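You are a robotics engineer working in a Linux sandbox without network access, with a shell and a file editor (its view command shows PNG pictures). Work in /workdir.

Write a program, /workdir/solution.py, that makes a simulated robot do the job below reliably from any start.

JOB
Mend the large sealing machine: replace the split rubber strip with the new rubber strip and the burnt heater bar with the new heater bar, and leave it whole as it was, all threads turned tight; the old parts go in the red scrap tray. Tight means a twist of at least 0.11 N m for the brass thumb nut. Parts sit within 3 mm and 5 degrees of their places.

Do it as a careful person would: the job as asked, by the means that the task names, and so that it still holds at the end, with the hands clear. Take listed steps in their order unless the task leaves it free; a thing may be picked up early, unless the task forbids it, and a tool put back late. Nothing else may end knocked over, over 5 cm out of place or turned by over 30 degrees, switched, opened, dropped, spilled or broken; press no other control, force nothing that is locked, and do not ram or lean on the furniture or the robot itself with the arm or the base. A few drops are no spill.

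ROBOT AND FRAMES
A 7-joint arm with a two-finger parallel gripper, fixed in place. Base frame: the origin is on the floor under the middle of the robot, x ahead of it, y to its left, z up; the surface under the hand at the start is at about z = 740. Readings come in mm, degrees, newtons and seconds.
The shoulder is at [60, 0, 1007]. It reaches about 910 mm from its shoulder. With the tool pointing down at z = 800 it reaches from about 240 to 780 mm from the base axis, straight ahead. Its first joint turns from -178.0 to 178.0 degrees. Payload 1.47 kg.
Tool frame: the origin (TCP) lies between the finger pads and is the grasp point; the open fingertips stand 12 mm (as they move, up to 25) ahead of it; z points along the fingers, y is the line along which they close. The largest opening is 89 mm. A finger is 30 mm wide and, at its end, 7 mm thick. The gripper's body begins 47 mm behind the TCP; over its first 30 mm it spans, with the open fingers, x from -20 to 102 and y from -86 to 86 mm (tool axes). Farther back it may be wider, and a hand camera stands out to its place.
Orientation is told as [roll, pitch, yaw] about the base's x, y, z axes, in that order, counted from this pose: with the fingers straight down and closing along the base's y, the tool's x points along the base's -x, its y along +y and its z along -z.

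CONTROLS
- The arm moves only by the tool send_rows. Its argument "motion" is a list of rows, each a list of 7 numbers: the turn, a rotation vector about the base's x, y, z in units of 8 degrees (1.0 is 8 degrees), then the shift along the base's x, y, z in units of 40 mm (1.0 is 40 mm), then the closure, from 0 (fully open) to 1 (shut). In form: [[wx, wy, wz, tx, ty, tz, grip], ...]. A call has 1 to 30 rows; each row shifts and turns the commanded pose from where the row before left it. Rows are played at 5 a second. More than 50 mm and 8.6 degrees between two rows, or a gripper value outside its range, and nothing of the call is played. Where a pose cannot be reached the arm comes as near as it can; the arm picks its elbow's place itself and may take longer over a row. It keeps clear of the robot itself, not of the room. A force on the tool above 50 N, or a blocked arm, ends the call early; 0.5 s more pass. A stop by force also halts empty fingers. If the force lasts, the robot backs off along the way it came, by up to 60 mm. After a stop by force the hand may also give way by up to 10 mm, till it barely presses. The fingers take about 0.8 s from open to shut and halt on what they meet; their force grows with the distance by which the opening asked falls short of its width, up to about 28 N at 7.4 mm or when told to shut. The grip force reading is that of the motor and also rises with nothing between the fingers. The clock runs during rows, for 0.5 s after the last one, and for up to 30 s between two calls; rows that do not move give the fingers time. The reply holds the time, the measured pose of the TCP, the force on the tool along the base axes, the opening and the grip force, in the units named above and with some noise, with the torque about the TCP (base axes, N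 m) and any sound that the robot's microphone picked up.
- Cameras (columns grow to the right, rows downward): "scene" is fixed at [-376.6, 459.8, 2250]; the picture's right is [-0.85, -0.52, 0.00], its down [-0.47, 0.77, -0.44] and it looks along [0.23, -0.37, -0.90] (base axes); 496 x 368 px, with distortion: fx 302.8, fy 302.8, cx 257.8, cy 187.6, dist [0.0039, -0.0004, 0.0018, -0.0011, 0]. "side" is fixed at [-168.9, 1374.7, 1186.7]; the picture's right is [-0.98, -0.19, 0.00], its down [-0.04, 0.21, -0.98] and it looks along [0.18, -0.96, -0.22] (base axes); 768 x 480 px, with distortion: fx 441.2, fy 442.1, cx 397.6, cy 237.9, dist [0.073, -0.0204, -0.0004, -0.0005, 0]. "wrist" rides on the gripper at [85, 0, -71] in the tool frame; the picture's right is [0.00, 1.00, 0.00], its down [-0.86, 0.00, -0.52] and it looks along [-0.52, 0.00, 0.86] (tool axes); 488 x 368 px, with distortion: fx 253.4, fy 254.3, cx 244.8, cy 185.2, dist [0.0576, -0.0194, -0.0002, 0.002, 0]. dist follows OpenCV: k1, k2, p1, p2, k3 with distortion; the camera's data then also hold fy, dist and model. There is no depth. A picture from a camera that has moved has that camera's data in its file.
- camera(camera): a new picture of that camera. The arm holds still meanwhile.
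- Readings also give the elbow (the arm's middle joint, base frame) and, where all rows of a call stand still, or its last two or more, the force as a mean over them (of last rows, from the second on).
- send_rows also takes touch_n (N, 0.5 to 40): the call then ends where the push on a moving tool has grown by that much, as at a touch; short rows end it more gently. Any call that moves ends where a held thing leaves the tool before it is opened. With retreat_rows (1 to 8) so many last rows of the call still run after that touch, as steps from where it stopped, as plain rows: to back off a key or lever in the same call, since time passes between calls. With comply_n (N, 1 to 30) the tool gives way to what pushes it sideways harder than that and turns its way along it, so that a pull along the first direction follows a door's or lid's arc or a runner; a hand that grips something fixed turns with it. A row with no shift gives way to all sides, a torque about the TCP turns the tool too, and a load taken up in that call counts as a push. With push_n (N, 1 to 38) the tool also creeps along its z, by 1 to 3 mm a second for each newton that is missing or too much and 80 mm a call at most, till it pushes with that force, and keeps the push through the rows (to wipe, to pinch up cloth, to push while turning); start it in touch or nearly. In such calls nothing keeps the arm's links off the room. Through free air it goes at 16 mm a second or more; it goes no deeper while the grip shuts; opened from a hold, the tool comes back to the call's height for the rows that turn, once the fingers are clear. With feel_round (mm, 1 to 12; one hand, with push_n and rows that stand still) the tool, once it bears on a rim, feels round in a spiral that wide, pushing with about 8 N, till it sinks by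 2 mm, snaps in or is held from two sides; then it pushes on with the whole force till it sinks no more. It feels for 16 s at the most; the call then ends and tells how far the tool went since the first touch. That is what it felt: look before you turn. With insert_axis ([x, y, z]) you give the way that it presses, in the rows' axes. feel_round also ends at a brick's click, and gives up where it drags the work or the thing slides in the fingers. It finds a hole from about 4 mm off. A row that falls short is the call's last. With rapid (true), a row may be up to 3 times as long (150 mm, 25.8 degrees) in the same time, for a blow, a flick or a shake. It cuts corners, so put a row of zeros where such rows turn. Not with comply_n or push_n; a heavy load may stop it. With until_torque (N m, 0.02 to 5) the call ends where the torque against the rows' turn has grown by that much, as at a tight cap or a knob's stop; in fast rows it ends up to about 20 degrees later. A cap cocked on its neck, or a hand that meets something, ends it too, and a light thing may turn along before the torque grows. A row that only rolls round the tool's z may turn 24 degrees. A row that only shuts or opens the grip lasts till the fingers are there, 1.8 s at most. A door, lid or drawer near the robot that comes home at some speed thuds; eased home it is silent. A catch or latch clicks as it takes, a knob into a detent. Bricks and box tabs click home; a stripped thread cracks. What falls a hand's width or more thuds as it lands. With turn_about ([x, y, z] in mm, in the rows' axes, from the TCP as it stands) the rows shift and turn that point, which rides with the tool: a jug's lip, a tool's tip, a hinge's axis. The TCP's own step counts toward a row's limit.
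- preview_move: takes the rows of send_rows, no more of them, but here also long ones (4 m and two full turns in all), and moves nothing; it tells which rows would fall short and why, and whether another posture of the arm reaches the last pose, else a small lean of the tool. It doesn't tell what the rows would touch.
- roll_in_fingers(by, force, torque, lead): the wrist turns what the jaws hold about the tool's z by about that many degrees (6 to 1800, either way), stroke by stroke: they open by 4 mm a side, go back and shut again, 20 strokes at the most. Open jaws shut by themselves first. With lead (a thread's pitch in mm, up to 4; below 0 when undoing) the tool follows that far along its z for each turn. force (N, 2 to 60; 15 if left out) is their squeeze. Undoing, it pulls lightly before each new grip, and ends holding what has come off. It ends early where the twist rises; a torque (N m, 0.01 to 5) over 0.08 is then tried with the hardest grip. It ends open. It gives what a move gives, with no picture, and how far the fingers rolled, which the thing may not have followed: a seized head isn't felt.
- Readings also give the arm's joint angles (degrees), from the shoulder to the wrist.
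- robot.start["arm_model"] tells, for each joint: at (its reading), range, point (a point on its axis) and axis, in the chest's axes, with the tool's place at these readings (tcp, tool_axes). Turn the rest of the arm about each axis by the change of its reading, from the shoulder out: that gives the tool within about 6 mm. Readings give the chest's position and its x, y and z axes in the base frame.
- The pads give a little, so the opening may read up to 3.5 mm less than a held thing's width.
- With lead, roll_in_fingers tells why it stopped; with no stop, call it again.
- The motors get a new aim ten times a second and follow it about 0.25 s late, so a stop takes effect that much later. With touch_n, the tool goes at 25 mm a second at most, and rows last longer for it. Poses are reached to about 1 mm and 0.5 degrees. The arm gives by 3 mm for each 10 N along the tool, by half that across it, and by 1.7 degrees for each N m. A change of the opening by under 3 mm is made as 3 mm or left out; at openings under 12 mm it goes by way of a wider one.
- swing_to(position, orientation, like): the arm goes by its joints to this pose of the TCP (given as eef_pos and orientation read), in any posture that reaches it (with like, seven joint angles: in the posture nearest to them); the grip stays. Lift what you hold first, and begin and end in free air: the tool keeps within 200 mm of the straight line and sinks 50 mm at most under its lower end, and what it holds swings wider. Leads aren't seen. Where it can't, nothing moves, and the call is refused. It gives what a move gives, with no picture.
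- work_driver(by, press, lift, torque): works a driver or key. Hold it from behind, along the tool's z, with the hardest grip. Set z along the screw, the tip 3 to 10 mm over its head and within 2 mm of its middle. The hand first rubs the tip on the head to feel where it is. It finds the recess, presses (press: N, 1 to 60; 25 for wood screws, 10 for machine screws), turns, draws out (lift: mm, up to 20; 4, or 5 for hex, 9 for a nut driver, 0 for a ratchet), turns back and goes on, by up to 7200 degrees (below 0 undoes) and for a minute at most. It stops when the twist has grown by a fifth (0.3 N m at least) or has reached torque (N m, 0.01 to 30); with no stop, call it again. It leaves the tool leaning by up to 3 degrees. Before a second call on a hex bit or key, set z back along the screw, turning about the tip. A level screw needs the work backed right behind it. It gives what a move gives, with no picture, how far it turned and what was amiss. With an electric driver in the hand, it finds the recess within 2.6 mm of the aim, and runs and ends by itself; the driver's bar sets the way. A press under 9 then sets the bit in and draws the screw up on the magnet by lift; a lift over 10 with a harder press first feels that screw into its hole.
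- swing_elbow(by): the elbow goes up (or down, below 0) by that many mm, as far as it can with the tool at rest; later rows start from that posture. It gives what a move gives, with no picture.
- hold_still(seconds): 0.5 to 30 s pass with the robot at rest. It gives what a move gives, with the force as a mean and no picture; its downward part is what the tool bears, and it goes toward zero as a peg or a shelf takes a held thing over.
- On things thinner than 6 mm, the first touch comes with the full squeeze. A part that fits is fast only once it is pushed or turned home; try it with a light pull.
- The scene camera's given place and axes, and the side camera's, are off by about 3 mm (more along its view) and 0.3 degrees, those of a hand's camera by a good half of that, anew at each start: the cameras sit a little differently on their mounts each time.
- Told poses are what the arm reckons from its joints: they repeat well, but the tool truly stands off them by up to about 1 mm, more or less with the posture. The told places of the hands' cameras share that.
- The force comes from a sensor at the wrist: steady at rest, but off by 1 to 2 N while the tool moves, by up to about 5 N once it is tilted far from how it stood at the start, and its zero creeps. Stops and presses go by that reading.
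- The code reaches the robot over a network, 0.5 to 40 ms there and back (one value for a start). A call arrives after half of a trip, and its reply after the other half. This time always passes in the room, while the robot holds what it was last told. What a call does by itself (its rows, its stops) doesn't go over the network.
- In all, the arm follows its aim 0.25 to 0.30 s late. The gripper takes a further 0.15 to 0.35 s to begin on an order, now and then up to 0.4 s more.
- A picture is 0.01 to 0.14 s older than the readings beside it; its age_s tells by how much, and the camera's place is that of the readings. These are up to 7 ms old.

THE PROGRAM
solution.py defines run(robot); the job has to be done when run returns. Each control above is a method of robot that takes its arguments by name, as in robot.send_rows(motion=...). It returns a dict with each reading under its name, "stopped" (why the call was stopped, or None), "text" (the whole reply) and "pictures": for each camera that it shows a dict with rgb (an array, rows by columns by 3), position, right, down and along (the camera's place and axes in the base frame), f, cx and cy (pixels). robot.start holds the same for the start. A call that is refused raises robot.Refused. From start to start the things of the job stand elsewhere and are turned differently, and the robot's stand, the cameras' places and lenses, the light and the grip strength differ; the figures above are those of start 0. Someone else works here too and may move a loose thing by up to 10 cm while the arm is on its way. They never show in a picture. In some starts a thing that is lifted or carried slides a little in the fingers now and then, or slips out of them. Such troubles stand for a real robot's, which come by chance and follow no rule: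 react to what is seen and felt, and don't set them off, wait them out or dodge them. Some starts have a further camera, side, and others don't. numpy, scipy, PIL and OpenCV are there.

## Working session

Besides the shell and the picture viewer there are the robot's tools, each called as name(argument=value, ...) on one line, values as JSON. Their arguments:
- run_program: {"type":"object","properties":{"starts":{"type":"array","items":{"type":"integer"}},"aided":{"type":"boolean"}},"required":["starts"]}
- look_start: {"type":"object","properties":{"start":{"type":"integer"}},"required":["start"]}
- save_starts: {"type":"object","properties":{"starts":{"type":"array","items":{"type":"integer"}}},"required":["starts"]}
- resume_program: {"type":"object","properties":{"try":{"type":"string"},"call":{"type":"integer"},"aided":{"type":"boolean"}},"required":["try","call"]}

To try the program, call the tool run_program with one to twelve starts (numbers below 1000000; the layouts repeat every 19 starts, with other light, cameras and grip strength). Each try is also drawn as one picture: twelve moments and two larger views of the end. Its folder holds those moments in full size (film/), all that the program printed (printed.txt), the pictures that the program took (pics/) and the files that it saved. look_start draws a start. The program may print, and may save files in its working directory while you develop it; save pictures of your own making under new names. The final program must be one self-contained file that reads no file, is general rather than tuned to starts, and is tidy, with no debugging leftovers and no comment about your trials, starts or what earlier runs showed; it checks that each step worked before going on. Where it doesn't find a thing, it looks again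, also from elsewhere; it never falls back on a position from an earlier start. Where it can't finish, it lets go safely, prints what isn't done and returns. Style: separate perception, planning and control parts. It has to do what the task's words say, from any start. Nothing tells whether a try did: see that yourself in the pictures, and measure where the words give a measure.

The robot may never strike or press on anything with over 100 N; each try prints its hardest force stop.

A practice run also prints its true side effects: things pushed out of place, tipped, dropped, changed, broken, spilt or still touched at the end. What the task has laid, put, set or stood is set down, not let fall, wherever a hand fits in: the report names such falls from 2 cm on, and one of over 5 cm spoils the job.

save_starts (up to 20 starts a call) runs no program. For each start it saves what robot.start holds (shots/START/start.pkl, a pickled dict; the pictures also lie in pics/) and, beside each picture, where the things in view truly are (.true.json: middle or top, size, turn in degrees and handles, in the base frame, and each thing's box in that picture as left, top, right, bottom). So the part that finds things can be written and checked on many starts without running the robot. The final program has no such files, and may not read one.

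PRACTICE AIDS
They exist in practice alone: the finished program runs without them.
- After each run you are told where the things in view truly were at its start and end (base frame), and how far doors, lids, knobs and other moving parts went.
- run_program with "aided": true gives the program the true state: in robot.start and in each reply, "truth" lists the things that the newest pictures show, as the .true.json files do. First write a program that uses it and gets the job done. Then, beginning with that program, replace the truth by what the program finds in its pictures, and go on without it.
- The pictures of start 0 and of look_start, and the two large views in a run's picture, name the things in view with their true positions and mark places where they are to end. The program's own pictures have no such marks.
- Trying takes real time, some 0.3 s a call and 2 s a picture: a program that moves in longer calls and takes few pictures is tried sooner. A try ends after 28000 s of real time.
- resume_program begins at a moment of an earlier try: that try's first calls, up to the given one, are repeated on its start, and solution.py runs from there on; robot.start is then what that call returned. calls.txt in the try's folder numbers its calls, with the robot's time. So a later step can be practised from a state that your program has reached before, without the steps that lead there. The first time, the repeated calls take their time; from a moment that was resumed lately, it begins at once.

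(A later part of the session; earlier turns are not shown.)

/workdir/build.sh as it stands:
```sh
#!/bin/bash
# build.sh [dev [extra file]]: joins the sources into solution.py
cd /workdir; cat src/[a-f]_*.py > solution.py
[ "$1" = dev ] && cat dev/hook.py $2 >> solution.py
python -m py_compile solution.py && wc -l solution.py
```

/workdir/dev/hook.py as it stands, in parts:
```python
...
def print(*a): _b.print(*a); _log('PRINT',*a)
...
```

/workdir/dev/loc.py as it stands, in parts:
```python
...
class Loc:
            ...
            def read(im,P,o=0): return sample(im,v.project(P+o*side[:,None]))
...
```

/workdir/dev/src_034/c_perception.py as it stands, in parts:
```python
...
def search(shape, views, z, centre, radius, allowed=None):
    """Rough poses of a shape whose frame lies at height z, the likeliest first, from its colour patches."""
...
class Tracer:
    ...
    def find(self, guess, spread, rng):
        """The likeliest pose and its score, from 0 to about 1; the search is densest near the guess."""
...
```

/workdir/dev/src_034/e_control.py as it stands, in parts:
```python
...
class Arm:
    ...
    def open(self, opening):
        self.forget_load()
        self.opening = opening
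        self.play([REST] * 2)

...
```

run_program(starts=[100,101,102,104,105,107])

```text
start 100: the program ran to its end; ended at 875 s after 492 calls; force stops 0; side effects: none; picture: runs/035_start100/film.png
truly, at the start (base frame, mm): large vacuum sealer middle [452.0, 309.0, 758.0], turned -101.0 degrees; new heater bar middle [648.0, 287.0, 746.0], turned -93.0 degrees; brass thumb nut middle [448.0, 435.0, 773.0], turned -101.0 degrees; brass thumb nut middle [401.0, 195.0, 773.0], turned -101.0 degrees; foam ring middle [466.0, 307.0, 768.0], turned -101.0 degrees; foam ring middle [540.0, 292.0, 768.0], turned -101.0 degrees; new rubber strip middle [694.0, 305.0, 747.0], turned -89.0 degrees; split rubber strip middle [581.0, 284.0, 767.0], turned -101.0 degrees; burnt heater bar middle [424.0, 315.0, 767.0], turned -101.0 degrees; scrap top [547.0, -11.0, 744.0], turned -95.0 degrees; red scrap tray middle [547.0, -11.0, 751.0], turned -95.0 degrees; large sealer lid middle [553.0, 290.0, 752.0], turned to 180.0 degrees (shut 0.0, open 180.0)
truly, at the end (base frame, mm): large vacuum sealer middle [451.0, 309.0, 758.0], turned -101.0 degrees; new heater bar middle [424.0, 315.0, 767.0], turned -101.0 degrees; brass thumb nut middle [447.0, 434.0, 773.0], turned 54.0 degrees; brass thumb nut middle [400.0, 195.0, 773.0], turned -143.0 degrees; foam ring middle [465.0, 307.0, 768.0], turned -101.0 degrees; foam ring middle [539.0, 292.0, 768.0], turned -101.0 degrees; new rubber strip middle [581.0, 284.0, 767.0], turned -101.0 degrees; split rubber strip middle [551.0, 16.0, 751.0], turned 174.0 degrees; burnt heater bar middle [547.0, -13.0, 750.0], turned 175.0 degrees; scrap top [547.0, -10.0, 744.0], turned -95.0 degrees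; large sealer lid middle [553.0, 289.0, 752.0], turned to 180.0 degrees (shut 0.0, open 180.0); white card box lid flap middle [513.0, 519.0, 741.0], turned to 0.0 degrees (shut 90.0, open 0.0); white card box right lid wing middle [422.0, 598.0, 741.0], turned to 0.0 degrees (shut 90.0, open 0.0); white card box lid middle [513.0, 600.0, 741.0], turned to 0.0 degrees (shut 90.0, open 0.0)
truly, parts that move: large sealer lid turns from 0 (shut) to 180 (open) degrees: 180 at the start, 180 to 180 on the way, 180 at the end; white card box right lid wing turns from 90 (shut) to 0 (open) degrees: 0 at the start, 0 to 0 on the way, 0 at the end; white card box lid flap turns from 90 (shut) to 0 (open) degrees: 0 at the start, 0 to 0 on the way, 0 at the end; white card box lid turns from 90 (shut) to 0 (open) degrees: 0 at the start, 0 to 0 on the way, 0 at the end; white card box left lid wing turns from 90 (shut) to 0 (open) degrees: 0 at the start, 0 to 0 on the way, 0 at the end; white card box right back ear turns from 90 (shut) to 0 (open) degrees: 0 at the start, 0 to 0 on the way, 0 at the end
A nut is tight, at 0.20 N m.
A nut is tight, at 0.14 N m.

start 101: the program ran to its end; ended at 919 s after 509 calls; force stops 0; side effects: none; picture: runs/035_start101/film.png
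truly, at the start (base frame, mm): large vacuum sealer middle [423.0, 254.0, 758.0], turned -98.0 degrees; new heater bar middle [606.0, 170.0, 746.0], turned -89.0 degrees; brass thumb nut middle [412.0, 379.0, 773.0], turned -98.0 degrees; brass thumb nut middle [378.0, 137.0, 773.0], turned -98.0 degrees; foam ring middle [437.0, 252.0, 768.0], turned -98.0 degrees; foam ring middle [512.0, 241.0, 768.0], turned -98.0 degrees; new rubber strip middle [666.0, 177.0, 747.0], turned -94.0 degrees; split rubber strip middle [554.0, 235.0, 767.0], turned -98.0 degrees; burnt heater bar middle [395.0, 258.0, 767.0], turned -98.0 degrees; scrap top [514.0, -85.0, 744.0], turned -100.0 degrees; large sealer lid middle [525.0, 239.0, 752.0], turned to 180.0 degrees (shut 0.0, open 180.0); red scrap tray middle [514.0, -85.0, 751.0], turned -100.0 degrees; white card box lid flap middle [463.0, 469.0, 741.0], turned to 0.0 degrees (shut 90.0, open 0.0)
truly, at the end (base frame, mm): large vacuum sealer middle [423.0, 254.0, 758.0], turned -98.0 degrees; new heater bar middle [395.0, 257.0, 767.0], turned -98.0 degrees; brass thumb nut middle [413.0, 379.0, 773.0], turned -95.0 degrees; brass thumb nut middle [377.0, 137.0, 773.0], turned 20.0 degrees; foam ring middle [437.0, 252.0, 768.0], turned -98.0 degrees; foam ring middle [512.0, 241.0, 768.0], turned -98.0 degrees; new rubber strip middle [553.0, 235.0, 767.0], turned -98.0 degrees; split rubber strip middle [521.0, -58.0, 751.0], turned 169.0 degrees; burnt heater bar middle [515.0, -86.0, 750.0], turned 170.0 degrees; scrap top [514.0, -84.0, 744.0], turned -100.0 degrees; large sealer lid middle [525.0, 239.0, 752.0], turned to 180.0 degrees (shut 0.0, open 180.0); white card box lid flap middle [463.0, 469.0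, 741.0], turned to 0.0 degrees (shut 90.0, open 0.0); white card box right lid wing middle [372.0, 548.0, 741.0], turned to 0.0 degrees (shut 90.0, open 0.0); white card box lid middle [463.0, 550.0, 741.0], turned to 0.0 degrees (shut 90.0, open 0.0); white card box left lid wing middle [554.0, 548.0, 741.0], turned to 0.0 degrees (shut 90.0, open 0.0); white card box right back ear middle [363.0, 637.0, 741.0], turned to 0.0 degrees (shut 90.0, open 0.0)
truly, parts that move: large sealer lid turns from 0 (shut) to 180 (open) degrees: 180 at the start, 180 to 180 on the way, 180 at the end; white card box lid flap turns from 90 (shut) to 0 (open) degrees: 0 at the start, 0 to 0 on the way, 0 at the end; white card box right lid wing turns from 90 (shut) to 0 (open) degrees: 0 at the start, 0 to 0 on the way, 0 at the end; white card box right back ear turns from 90 (shut) to 0 (open) degrees: 0 at the start, 0 to 0 on the way, 0 at the end; white card box lid turns from 90 (shut) to 0 (open) degrees: 0 at the start, 0 to 0 on the way, 0 at the end; white card box left lid wing turns from 90 (shut) to 0 (open) degrees: 0 at the start, 0 to 0 on the way, 0 at the end; white card box back wall turns from 90 (shut) to 0 (open) degrees: -0 at the start, -0 to -0 on the way, -0 at the end
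A nut is tight, at 0.20 N m.
A nut is tight, at 0.20 N m.

start 102: the program ran to its end; ended at 907 s after 503 calls; force stops 0; side effects: none; picture: runs/035_start102/film.png
truly, at the start (base frame, mm): large vacuum sealer middle [478.0, 267.0, 758.0], turned -96.0 degrees; new heater bar middle [689.0, 298.0, 746.0], turned -102.0 degrees; brass thumb nut middle [461.0, 391.0, 773.0], turned -96.0 degrees; brass thumb nut middle [438.0, 148.0, 773.0], turned -96.0 degrees; foam ring middle [491.0, 265.0, 768.0], turned -96.0 degrees; foam ring middle [567.0, 258.0, 768.0], turned -96.0 degrees; new rubber strip middle [750.0, 258.0, 747.0], turned -91.0 degrees; split rubber strip middle [609.0, 254.0, 767.0], turned -96.0 degrees; burnt heater bar middle [450.0, 269.0, 767.0], turned -96.0 degrees; scrap top [603.0, -30.0, 744.0], turned -93.0 degrees; large sealer lid middle [581.0, 257.0, 752.0], turned to 180.0 degrees (shut 0.0, open 180.0); white card box lid flap middle [563.0, 519.0, 741.0], turned to 0.0 degrees (shut 90.0, open 0.0); white card box right lid wing middle [472.0, 598.0, 741.0], turned to 0.0 degrees (shut 90.0, open 0.0); white card box lid middle [563.0, 600.0, 741.0], turned to 0.0 degrees (shut 90.0, open 0.0); white card box right back ear middle [463.0, 687.0, 741.0], turned to 0.0 degrees (shut 90.0, open 0.0)
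truly, at the end (base frame, mm): large vacuum sealer middle [477.0, 266.0, 758.0], turned -96.0 degrees; new heater bar middle [450.0, 269.0, 767.0], turned -96.0 degrees; brass thumb nut middle [461.0, 391.0, 773.0], turned 55.0 degrees; brass thumb nut middle [438.0, 148.0, 773.0], turned -53.0 degrees; foam ring middle [491.0, 265.0, 768.0], turned -96.0 degrees; foam ring middle [567.0, 258.0, 768.0], turned -96.0 degrees; new rubber strip middle [609.0, 254.0, 767.0], turned -96.0 degrees; split rubber strip middle [605.0, -1.0, 751.0], turned 177.0 degrees; burnt heater bar middle [605.0, -30.0, 750.0], turned 178.0 degrees; scrap top [603.0, -29.0, 744.0], turned -93.0 degrees; large sealer lid middle [580.0, 256.0, 752.0], turned to 180.0 degrees (shut 0.0, open 180.0); white card box lid flap middle [563.0, 519.0, 741.0], turned to 0.0 degrees (shut 90.0, open 0.0); white card box right lid wing middle [472.0, 598.0, 741.0], turned to 0.0 degrees (shut 90.0, open 0.0); white card box lid middle [563.0, 600.0, 741.0], turned to 0.0 degrees (shut 90.0, open 0.0)
truly, parts that move: large sealer lid turns from 0 (shut) to 180 (open) degrees: 180 at the start, 180 to 180 on the way, 180 at the end; white card box lid flap turns from 90 (shut) to 0 (open) degrees: 0 at the start, 0 to 0 on the way, 0 at the end; white card box right lid wing turns from 90 (shut) to 0 (open) degrees: 0 at the start, 0 to 0 on the way, 0 at the end; white card box lid turns from 90 (shut) to 0 (open) degrees: 0 at the start, 0 to 0 on the way, 0 at the end; white card box right back ear turns from 90 (shut) to 0 (open) degrees: 0 at the start, 0 to 0 on the way, 0 at the end; white card box left lid wing turns from 90 (shut) to 0 (open) degrees: 0 at the start, 0 to 0 on the way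, 0 at the end
A nut is tight, at 0.20 N m.
A nut is tight, at 0.22 N m.

start 104: the program ran to its end; ended at 905 s after 510 calls; force stops 0; side effects: none; picture: runs/035_start104/film.png
truly, at the start (base frame, mm): large vacuum sealer middle [532.0, 161.0, 758.0], turned -93.0 degrees; new heater bar middle [714.0, 176.0, 746.0], turned -90.0 degrees; brass thumb nut middle [510.0, 284.0, 773.0], turned -93.0 degrees; brass thumb nut middle [498.0, 40.0, 773.0], turned -93.0 degrees; foam ring middle [545.0, 160.0, 768.0], turned -93.0 degrees; foam ring middle [621.0, 156.0, 768.0], turned -93.0 degrees; new rubber strip middle [766.0, 184.0, 747.0], turned -96.0 degrees; split rubber strip middle [663.0, 154.0, 767.0], turned -93.0 degrees; burnt heater bar middle [504.0, 162.0, 767.0], turned -93.0 degrees; scrap top [586.0, -140.0, 744.0], turned -79.0 degrees; red scrap tray middle [586.0, -140.0, 751.0], turned -79.0 degrees; large sealer lid middle [635.0, 156.0, 752.0], turned to 180.0 degrees (shut 0.0, open 180.0)
truly, at the end (base frame, mm): large vacuum sealer middle [531.0, 161.0, 758.0], turned -93.0 degrees; new heater bar middle [503.0, 162.0, 767.0], turned -93.0 degrees; brass thumb nut middle [509.0, 284.0, 773.0], turned -5.0 degrees; brass thumb nut middle [497.0, 40.0, 773.0], turned -65.0 degrees; foam ring middle [545.0, 160.0, 768.0], turned -93.0 degrees; foam ring middle [621.0, 156.0, 768.0], turned -93.0 degrees; new rubber strip middle [663.0, 154.0, 767.0], turned -93.0 degrees; split rubber strip middle [582.0, -114.0, 751.0], turned -169.0 degrees; burnt heater bar middle [586.0, -142.0, 750.0], turned -169.0 degrees; scrap top [586.0, -140.0, 744.0], turned -79.0 degrees; large sealer lid middle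 [635.0, 156.0, 752.0], turned to 180.0 degrees (shut 0.0, open 180.0); white card box lid flap middle [563.0, 419.0, 741.0], turned to 0.0 degrees (shut 90.0, open 0.0); white card box right lid wing middle [472.0, 498.0, 741.0], turned to 0.0 degrees (shut 90.0, open 0.0); white card box lid middle [563.0, 500.0, 741.0], turned to 0.0 degrees (shut 90.0, open 0.0); white card box left lid wing middle [654.0, 498.0, 741.0], turned to 0.0 degrees (shut 90.0, open 0.0); white card box right back ear middle [463.0, 587.0, 741.0], turned to 0.0 degrees (shut 90.0, open 0.0)
truly, parts that move: large sealer lid turns from 0 (shut) to 180 (open) degrees: 180 at the start, 180 to 180 on the way, 180 at the end; white card box right lid wing turns from 90 (shut) to 0 (open) degrees: 0 at the start, 0 to 0 on the way, 0 at the end; white card box lid flap turns from 90 (shut) to 0 (open) degrees: 0 at the start, 0 to 0 on the way, 0 at the end; white card box lid turns from 90 (shut) to 0 (open) degrees: 0 at the start, 0 to 0 on the way, 0 at the end; white card box right back ear turns from 90 (shut) to 0 (open) degrees: 0 at the start, 0 to 0 on the way, 0 at the end; white card box left lid wing turns from 90 (shut) to 0 (open) degrees: 0 at the start, 0 to 0 on the way, 0 at the end
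A nut is tight, at 0.18 N m.
A nut is tight, at 0.21 N m.

start 105: the program ran to its end; ended at 883 s after 505 calls; force stops 0; side effects: none; picture: runs/035_start105/film.png
truly, at the start (base frame, mm): large vacuum sealer middle [431.0, 241.0, 758.0], turned -94.0 degrees; new heater bar middle [608.0, 210.0, 746.0], turned -93.0 degrees; brass thumb nut middle [412.0, 365.0, 773.0], turned -94.0 degrees; brass thumb nut middle [394.0, 122.0, 773.0], turned -94.0 degrees; foam ring middle [445.0, 240.0, 768.0], turned -94.0 degrees; foam ring middle [521.0, 234.0, 768.0], turned -94.0 degrees; new rubber strip middle [648.0, 215.0, 747.0], turned -90.0 degrees; split rubber strip middle [563.0, 231.0, 767.0], turned -94.0 degrees; burnt heater bar middle [403.0, 243.0, 767.0], turned -94.0 degrees; scrap top [481.0, -88.0, 744.0], turned -74.0 degrees; large sealer lid middle [534.0, 233.0, 752.0], turned to 180.0 degrees (shut 0.0, open 180.0); white card box lid flap middle [463.0, 469.0, 741.0], turned to 0.0 degrees (shut 90.0, open 0.0); white card box right lid wing middle [372.0, 548.0, 741.0], turned to 0.0 degrees (shut 90.0, open 0.0); white card box lid middle [463.0, 550.0, 741.0], turned to 0.0 degrees (shut 90.0, open 0.0)
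truly, at the end (base frame, mm): large vacuum sealer middle [431.0, 241.0, 758.0], turned -94.0 degrees; new heater bar middle [403.0, 243.0, 767.0], turned -94.0 degrees; brass thumb nut middle [412.0, 365.0, 773.0], turned 140.0 degrees; brass thumb nut middle [393.0, 122.0, 773.0], turned -25.0 degrees; foam ring middle [445.0, 240.0, 768.0], turned -94.0 degrees; foam ring middle [520.0, 234.0, 768.0], turned -94.0 degrees; new rubber strip middle [562.0, 231.0, 767.0], turned -94.0 degrees; split rubber strip middle [475.0, -64.0, 751.0], turned -164.0 degrees; burnt heater bar middle [482.0, -90.0, 750.0], turned -165.0 degrees; scrap top [481.0, -88.0, 744.0], turned -74.0 degrees; large sealer lid middle [534.0, 233.0, 752.0], turned to 180.0 degrees (shut 0.0, open 180.0); white card box lid flap middle [463.0, 469.0, 741.0], turned to 0.0 degrees (shut 90.0, open 0.0); white card box right lid wing middle [372.0, 548.0, 741.0], turned to 0.0 degrees (shut 90.0, open 0.0); white card box lid middle [463.0, 550.0, 741.0], turned to 0.0 degrees (shut 90.0, open 0.0); white card box left lid wing middle [554.0, 548.0, 741.0], turned to 0.0 degrees (shut 90.0, open 0.0); white card box right back ear middle [363.0, 637.0, 741.0], turned to 0.0 degrees (shut 90.0, open 0.0)
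truly, parts that move: large sealer lid turns from 0 (shut) to 180 (open) degrees: 180 at the start, 180 to 180 on the way, 180 at the end; white card box lid flap turns from 90 (shut) to 0 (open) degrees: 0 at the start, 0 to 0 on the way, 0 at the end; white card box right lid wing turns from 90 (shut) to 0 (open) degrees: 0 at the start, 0 to 0 on the way, 0 at the end; white card box lid turns from 90 (shut) to 0 (open) degrees: 0 at the start, 0 to 0 on the way, 0 at the end; white card box right back ear turns from 90 (shut) to 0 (open) degrees: 0 at the start, 0 to 0 on the way, 0 at the end; white card box left lid wing turns from 90 (shut) to 0 (open) degrees: 0 at the start, 0 to 0 on the way, 0 at the end; white card box back wall turns from 90 (shut) to 0 (open) degrees: -0 at the start, -0 to -0 on the way, -0 at the end
A nut is tight, at 0.16 N m.
A nut is tight, at 0.22 N m.

start 107: the program ran to its end; ended at 860 s after 471 calls; force stops 0; side effects: none; picture: runs/035_start107/film.png
truly, at the start (base frame, mm): large vacuum sealer middle [397.0, 288.0, 758.0], turned -94.0 degrees; new heater bar middle [603.0, 245.0, 746.0], turned -95.0 degrees; brass thumb nut middle [377.0, 411.0, 773.0], turned -94.0 degrees; brass thumb nut middle [361.0, 168.0, 773.0], turned -94.0 degrees; foam ring middle [411.0, 287.0, 768.0], turned -94.0 degrees; foam ring middle [487.0, 282.0, 768.0], turned -94.0 degrees; new rubber strip middle [649.0, 279.0, 747.0], turned -87.0 degrees; split rubber strip middle [529.0, 279.0, 767.0], turned -94.0 degrees; burnt heater bar middle [369.0, 290.0, 767.0], turned -94.0 degrees; scrap top [500.0, -32.0, 744.0], turned -91.0 degrees; white card box right lid wing middle [372.0, 598.0,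 741.0], turned to 0.0 degrees (shut 90.0, open 0.0); large sealer lid middle [500.0, 281.0, 752.0], turned to 180.0 degrees (shut 0.0, open 180.0); white card box lid flap middle [463.0, 519.0, 741.0], turned to 0.0 degrees (shut 90.0, open 0.0)
truly, at the end (base frame, mm): large vacuum sealer middle [397.0, 288.0, 758.0], turned -94.0 degrees; new heater bar middle [369.0, 290.0, 767.0], turned -94.0 degrees; brass thumb nut middle [377.0, 412.0, 773.0], turned 89.0 degrees; brass thumb nut middle [361.0, 168.0, 773.0], turned 13.0 degrees; foam ring middle [411.0, 287.0, 768.0], turned -94.0 degrees; foam ring middle [487.0, 282.0, 768.0], turned -94.0 degrees; new rubber strip middle [529.0, 279.0, 767.0], turned -94.0 degrees; split rubber strip middle [501.0, -5.0, 751.0], turned 179.0 degrees; burnt heater bar middle [501.0, -34.0, 750.0], turned 179.0 degrees; scrap top [501.0, -32.0, 744.0], turned -91.0 degrees; large sealer lid middle [500.0, 281.0, 752.0], turned to 180.0 degrees (shut 0.0, open 180.0); white card box lid flap middle [463.0, 519.0, 741.0], turned to 0.0 degrees (shut 90.0, open 0.0); white card box right lid wing middle [372.0, 598.0, 741.0], turned to 0.0 degrees (shut 90.0, open 0.0); white card box lid middle [463.0, 600.0, 741.0], turned to 0.0 degrees (shut 90.0, open 0.0); white card box left lid wing middle [554.0, 598.0, 741.0], turned to 0.0 degrees (shut 90.0, open 0.0); white card box right back ear middle [363.0, 687.0, 741.0], turned to 0.0 degrees (shut 90.0, open 0.0)
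truly, parts that move: white card box right lid wing turns from 90 (shut) to 0 (open) degrees: 0 at the start, 0 to 0 on the way, 0 at the end; large sealer lid turns from 0 (shut) to 180 (open) degrees: 180 at the start, 180 to 180 on the way, 180 at the end; white card box lid flap turns from 90 (shut) to 0 (open) degrees: 0 at the start, 0 to 0 on the way, 0 at the end; white card box right back ear turns from 90 (shut) to 0 (open) degrees: 0 at the start, 0 to 0 on the way, 0 at the end; white card box lid turns from 90 (shut) to 0 (open) degrees: 0 at the start, 0 to 0 on the way, 0 at the end; white card box left lid wing turns from 90 (shut) to 0 (open) degrees: 0 at the start, 0 to 0 on the way, 0 at the end
A nut is tight, at 0.23 N m.
A nut is tight, at 0.21 N m.
```

View /workdir/runs/035_start100/film.png

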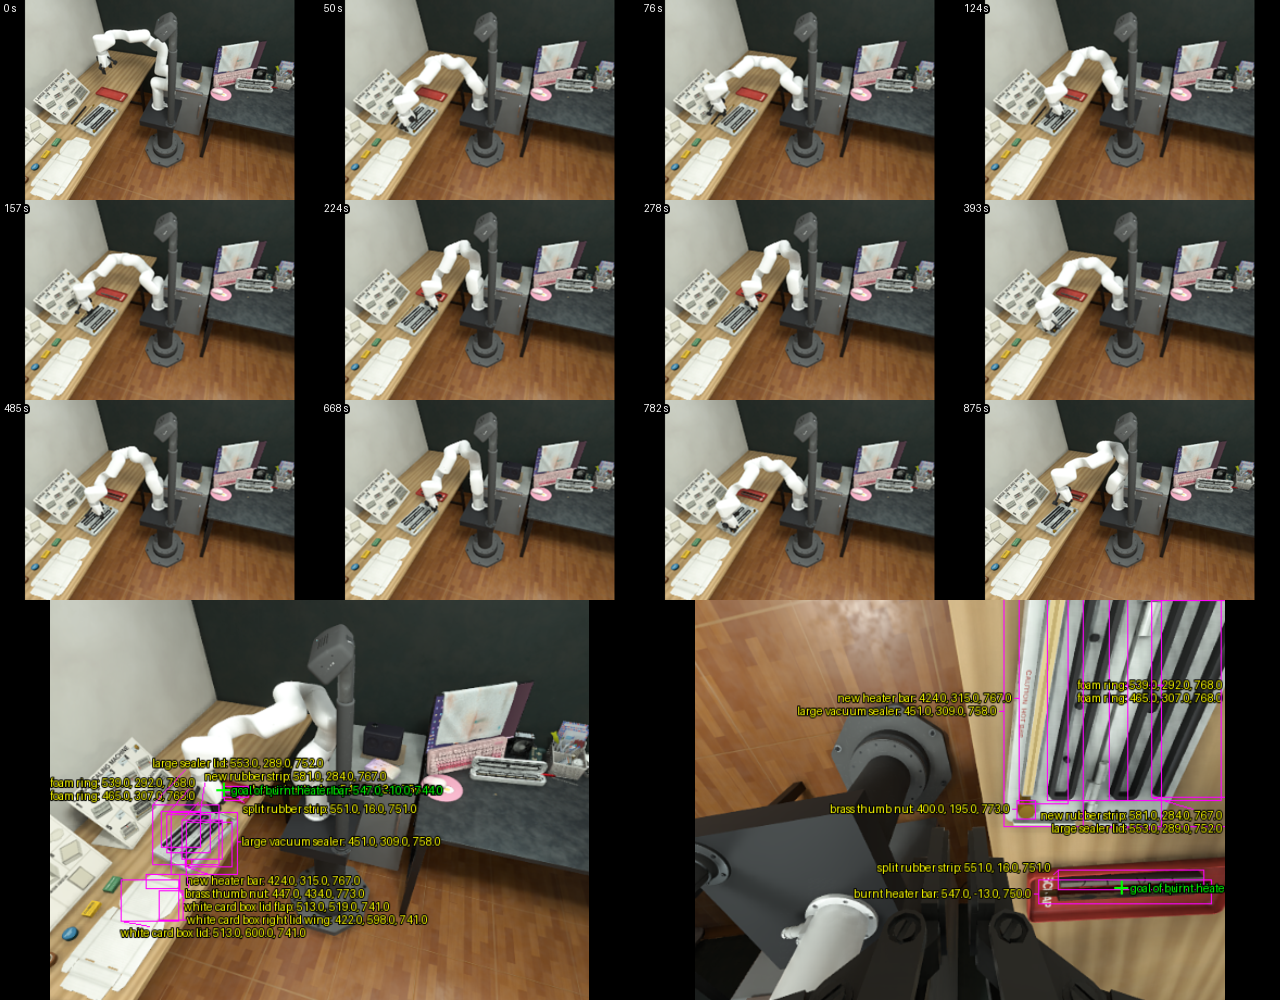

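```bash
cd /workdir; ls runs/035_start100 runs/035_start100/film; tail -45 runs/035_start100/calls.txt | cut -c1-220
```

```text
runs/035_start100:
calls.txt
film
film.png
pics
printed.txt
solution.py

runs/035_start100/film:
00_0s.png
01_50s.png
02_76s.png
03_124s.png
04_157s.png
05_224s.png
06_278s.png
07_393s.png
08_485s.png
09_668s.png
10_782s.png
11_875s.png
448 793.5 s send_rows
449 796.7 s send_rows
450 798.0 s send_rows
451 801.9 s send_rows
452 803.2 s send_rows
453 806.4 s send_rows
454 807.3 s send_rows
455 808.6 s send_rows
456 812.5 s send_rows
457 813.9 s send_rows
458 817.0 s send_rows
459 818.5 s send_rows
460 822.5 s send_rows
461 823.8 s send_rows
462 826.9 s send_rows
463 828.2 s send_rows
464 833.0 s send_rows
465 834.3 s send_rows
466 837.4 s send_rows
467 838.9 s send_rows
468 842.4 s send_rows
469 843.3 s send_rows
470 844.2 s send_rows
471 845.1 s send_rows
472 846.1 s send_rows
473 847.0 s send_rows
474 847.9 s send_rows
475 848.8 s send_rows
476 849.8 s send_rows
477 851.1 s send_rows
478 854.2 s send_rows
479 855.7 s send_rows
480 856.7 s send_rows
481 857.6 s send_rows
482 858.5 s send_rows
483 859.5 s send_rows
484 860.4 s send_rows
485 861.3 s send_rows
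486 862.6 s send_rows
487 863.5 s send_rows
488 864.9 s send_rows
489 868.8 s send_rows
490 871.1 s send_rows
491 872.4 s send_rows
492 875.3 s send_rows
```

```bash
cd /workdir && python - <<'E'
import glob,re
for f in sorted(glob.glob('runs/0[23]*_start*/log.txt')):
    L=open(f).read().split('\n'); seq=None
    for l in L:
        if '> tighten_nut' in l: seq=[]
        elif seq is not None:
            m=re.search(r'#\d+ (\d+)r d\[.*?\](.*?) t\d+ .* T (\S+) (\S+) (\S+) w (\S+)',l)
            if 'touch_top' in l or 'STEP' in l:
                s=' '.join(seq); i=s.find('!'); print(f[5:16],s[max(i-12,0):][:210]); seq=None
            elif m:
                w=float(m[6])
                if w>25: seq.append('|' if not seq or seq[-1]!='|' else '') if False else None; 
                if w>25: 
                    if not seq or not seq[-1].startswith('|'): seq.append('|')
                    seq[-1]='|(%d)'%round(100*float(m[5]))
                else: seq.append(('!' if 'stopped' in l else '')+'%d'%round(100*float(m[5])))
E
```

```text
021_start8/  0 |(-1) -1 !-2 -1 -2 -2 -1 -1 -2 -1 -2 -2 0 0 0 -2 -3 -3 -1 -2 -3 1 -1 -1 0 -2 -3 -1 -2 -2 1 1 1 0 1 1 1 1 1 -2 -3 -3 1 1 0 -2 -2 -2 -3 -2 -3 1 2 1 1 1 0 1 1 1 0 -1 0 1 0 0 1 1 0 0 0 1 0 -1 1 0 0 1 1 0 0 0 -2 
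021_start8/ |(0) 2 !-2 0 -2 -1 -2 -2 -2 0 -1 -1 -1 -2 -2 -2 -2 -2 0 -2 -2 1 1 1 2 2 1 2 1 2 2 2 1 -1 -1 -1 |(0) 1 1 |(0) -1 !0 -1 -2 -2 -1 -1 -2 -1 -2 -1 -1 -2 -1 -1 -1 -1 -1 -2 -2 -2 -2 -2 0 -2 -2 -1 1 -1 1 -2 -2 -1 -1 -2
024_start10  2 2 |(0) 0 !2 0 1 -1 1 |(0) 2 -2 |(0) 0 3 |(0) 2 -2 |(1) 1 2 |(0) 2 !-11 10 |(0) 5 18 18 17 18 23 13 23 20 |(0)
024_start10 0 2 |(1) -1 !-7 8 13 21 17 12 23 17 16 |(0) 11 10 35 18 15 25 15 |(-1)
024_start11 2 2 |(-1) 0 !-7 7 16 25 22 19 16 19 20 11 |(0) -2 11 23 16 13 17 |(0)
024_start11  1 1 |(0) 2 !-9 16 23 21 25 16 |(0)
024_start11 |(0) 3 !-17 24 14 19 22 14 20 23 |(1)
024_start3/ 0 -1 |(2) 1 !1 10 18 16 25 16 13 19 21 13 |(1) 0 17 19 11 17 18 |(1)
024_start3/ -1 1 |(2) 2 !-4 5 19 15 17 33 22 13 26 |(2)
024_start5/  1 1 |(2) 2 !-4 13 7 25 18 25 19 15 36 21 |(2)
024_start5/  0 0 |(1) 0 !-6 7 19 24 29 21 |(0)
031_start38 -1 |(-1) -3 !5 3 |(-1) -9 11 14 28 20 12 15 17 17 20 18 15 18 16 |(-1)
031_start38 -2 |(-1) -1 !-6 2 19 16 25 20 |(-1)
031_start40  5 3 |(3) 2 !2 1 4 5 1 |(3) 5 3 |(3) 4 2 |(3) 4 !11 7 17 23 15 33 19 18 39 22 23 27 |(3)
031_start40  3 2 |(3) 5 !3 2 5 5 !-5 9 18 25 29 22 21 34 |(4)
031_start41 2 0 |(-1) 1 !-6 10 20 20 25 27 |(1)
031_start41 1 -1 |(0) 0 !-5 4 13 22 23 23 |(0)
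031_start46 |(-3) -3 !-5 -3 -2 -2 -4 |(-2) -2 -3 |(-3) -4 -3 |(-2) -2 -1 |(-3) -3 -4 |(-2) -1 -3 |(-2) -1 !-16 18 22 18 15 18 |(-2)
031_start46  0 |(-2) -2 !-7 7 11 15 25 19 11 13 20 |(-2)
031_start54  0 1 |(1) 1 !-6 6 18 19 22 21 19 18 21 |(2)
031_start54 -1 2 |(1) 0 !-6 10 16 24 26 28 |(1)
```

```bash
cd /workdir && ./build.sh dev
```

```text
1858 solution.py
```

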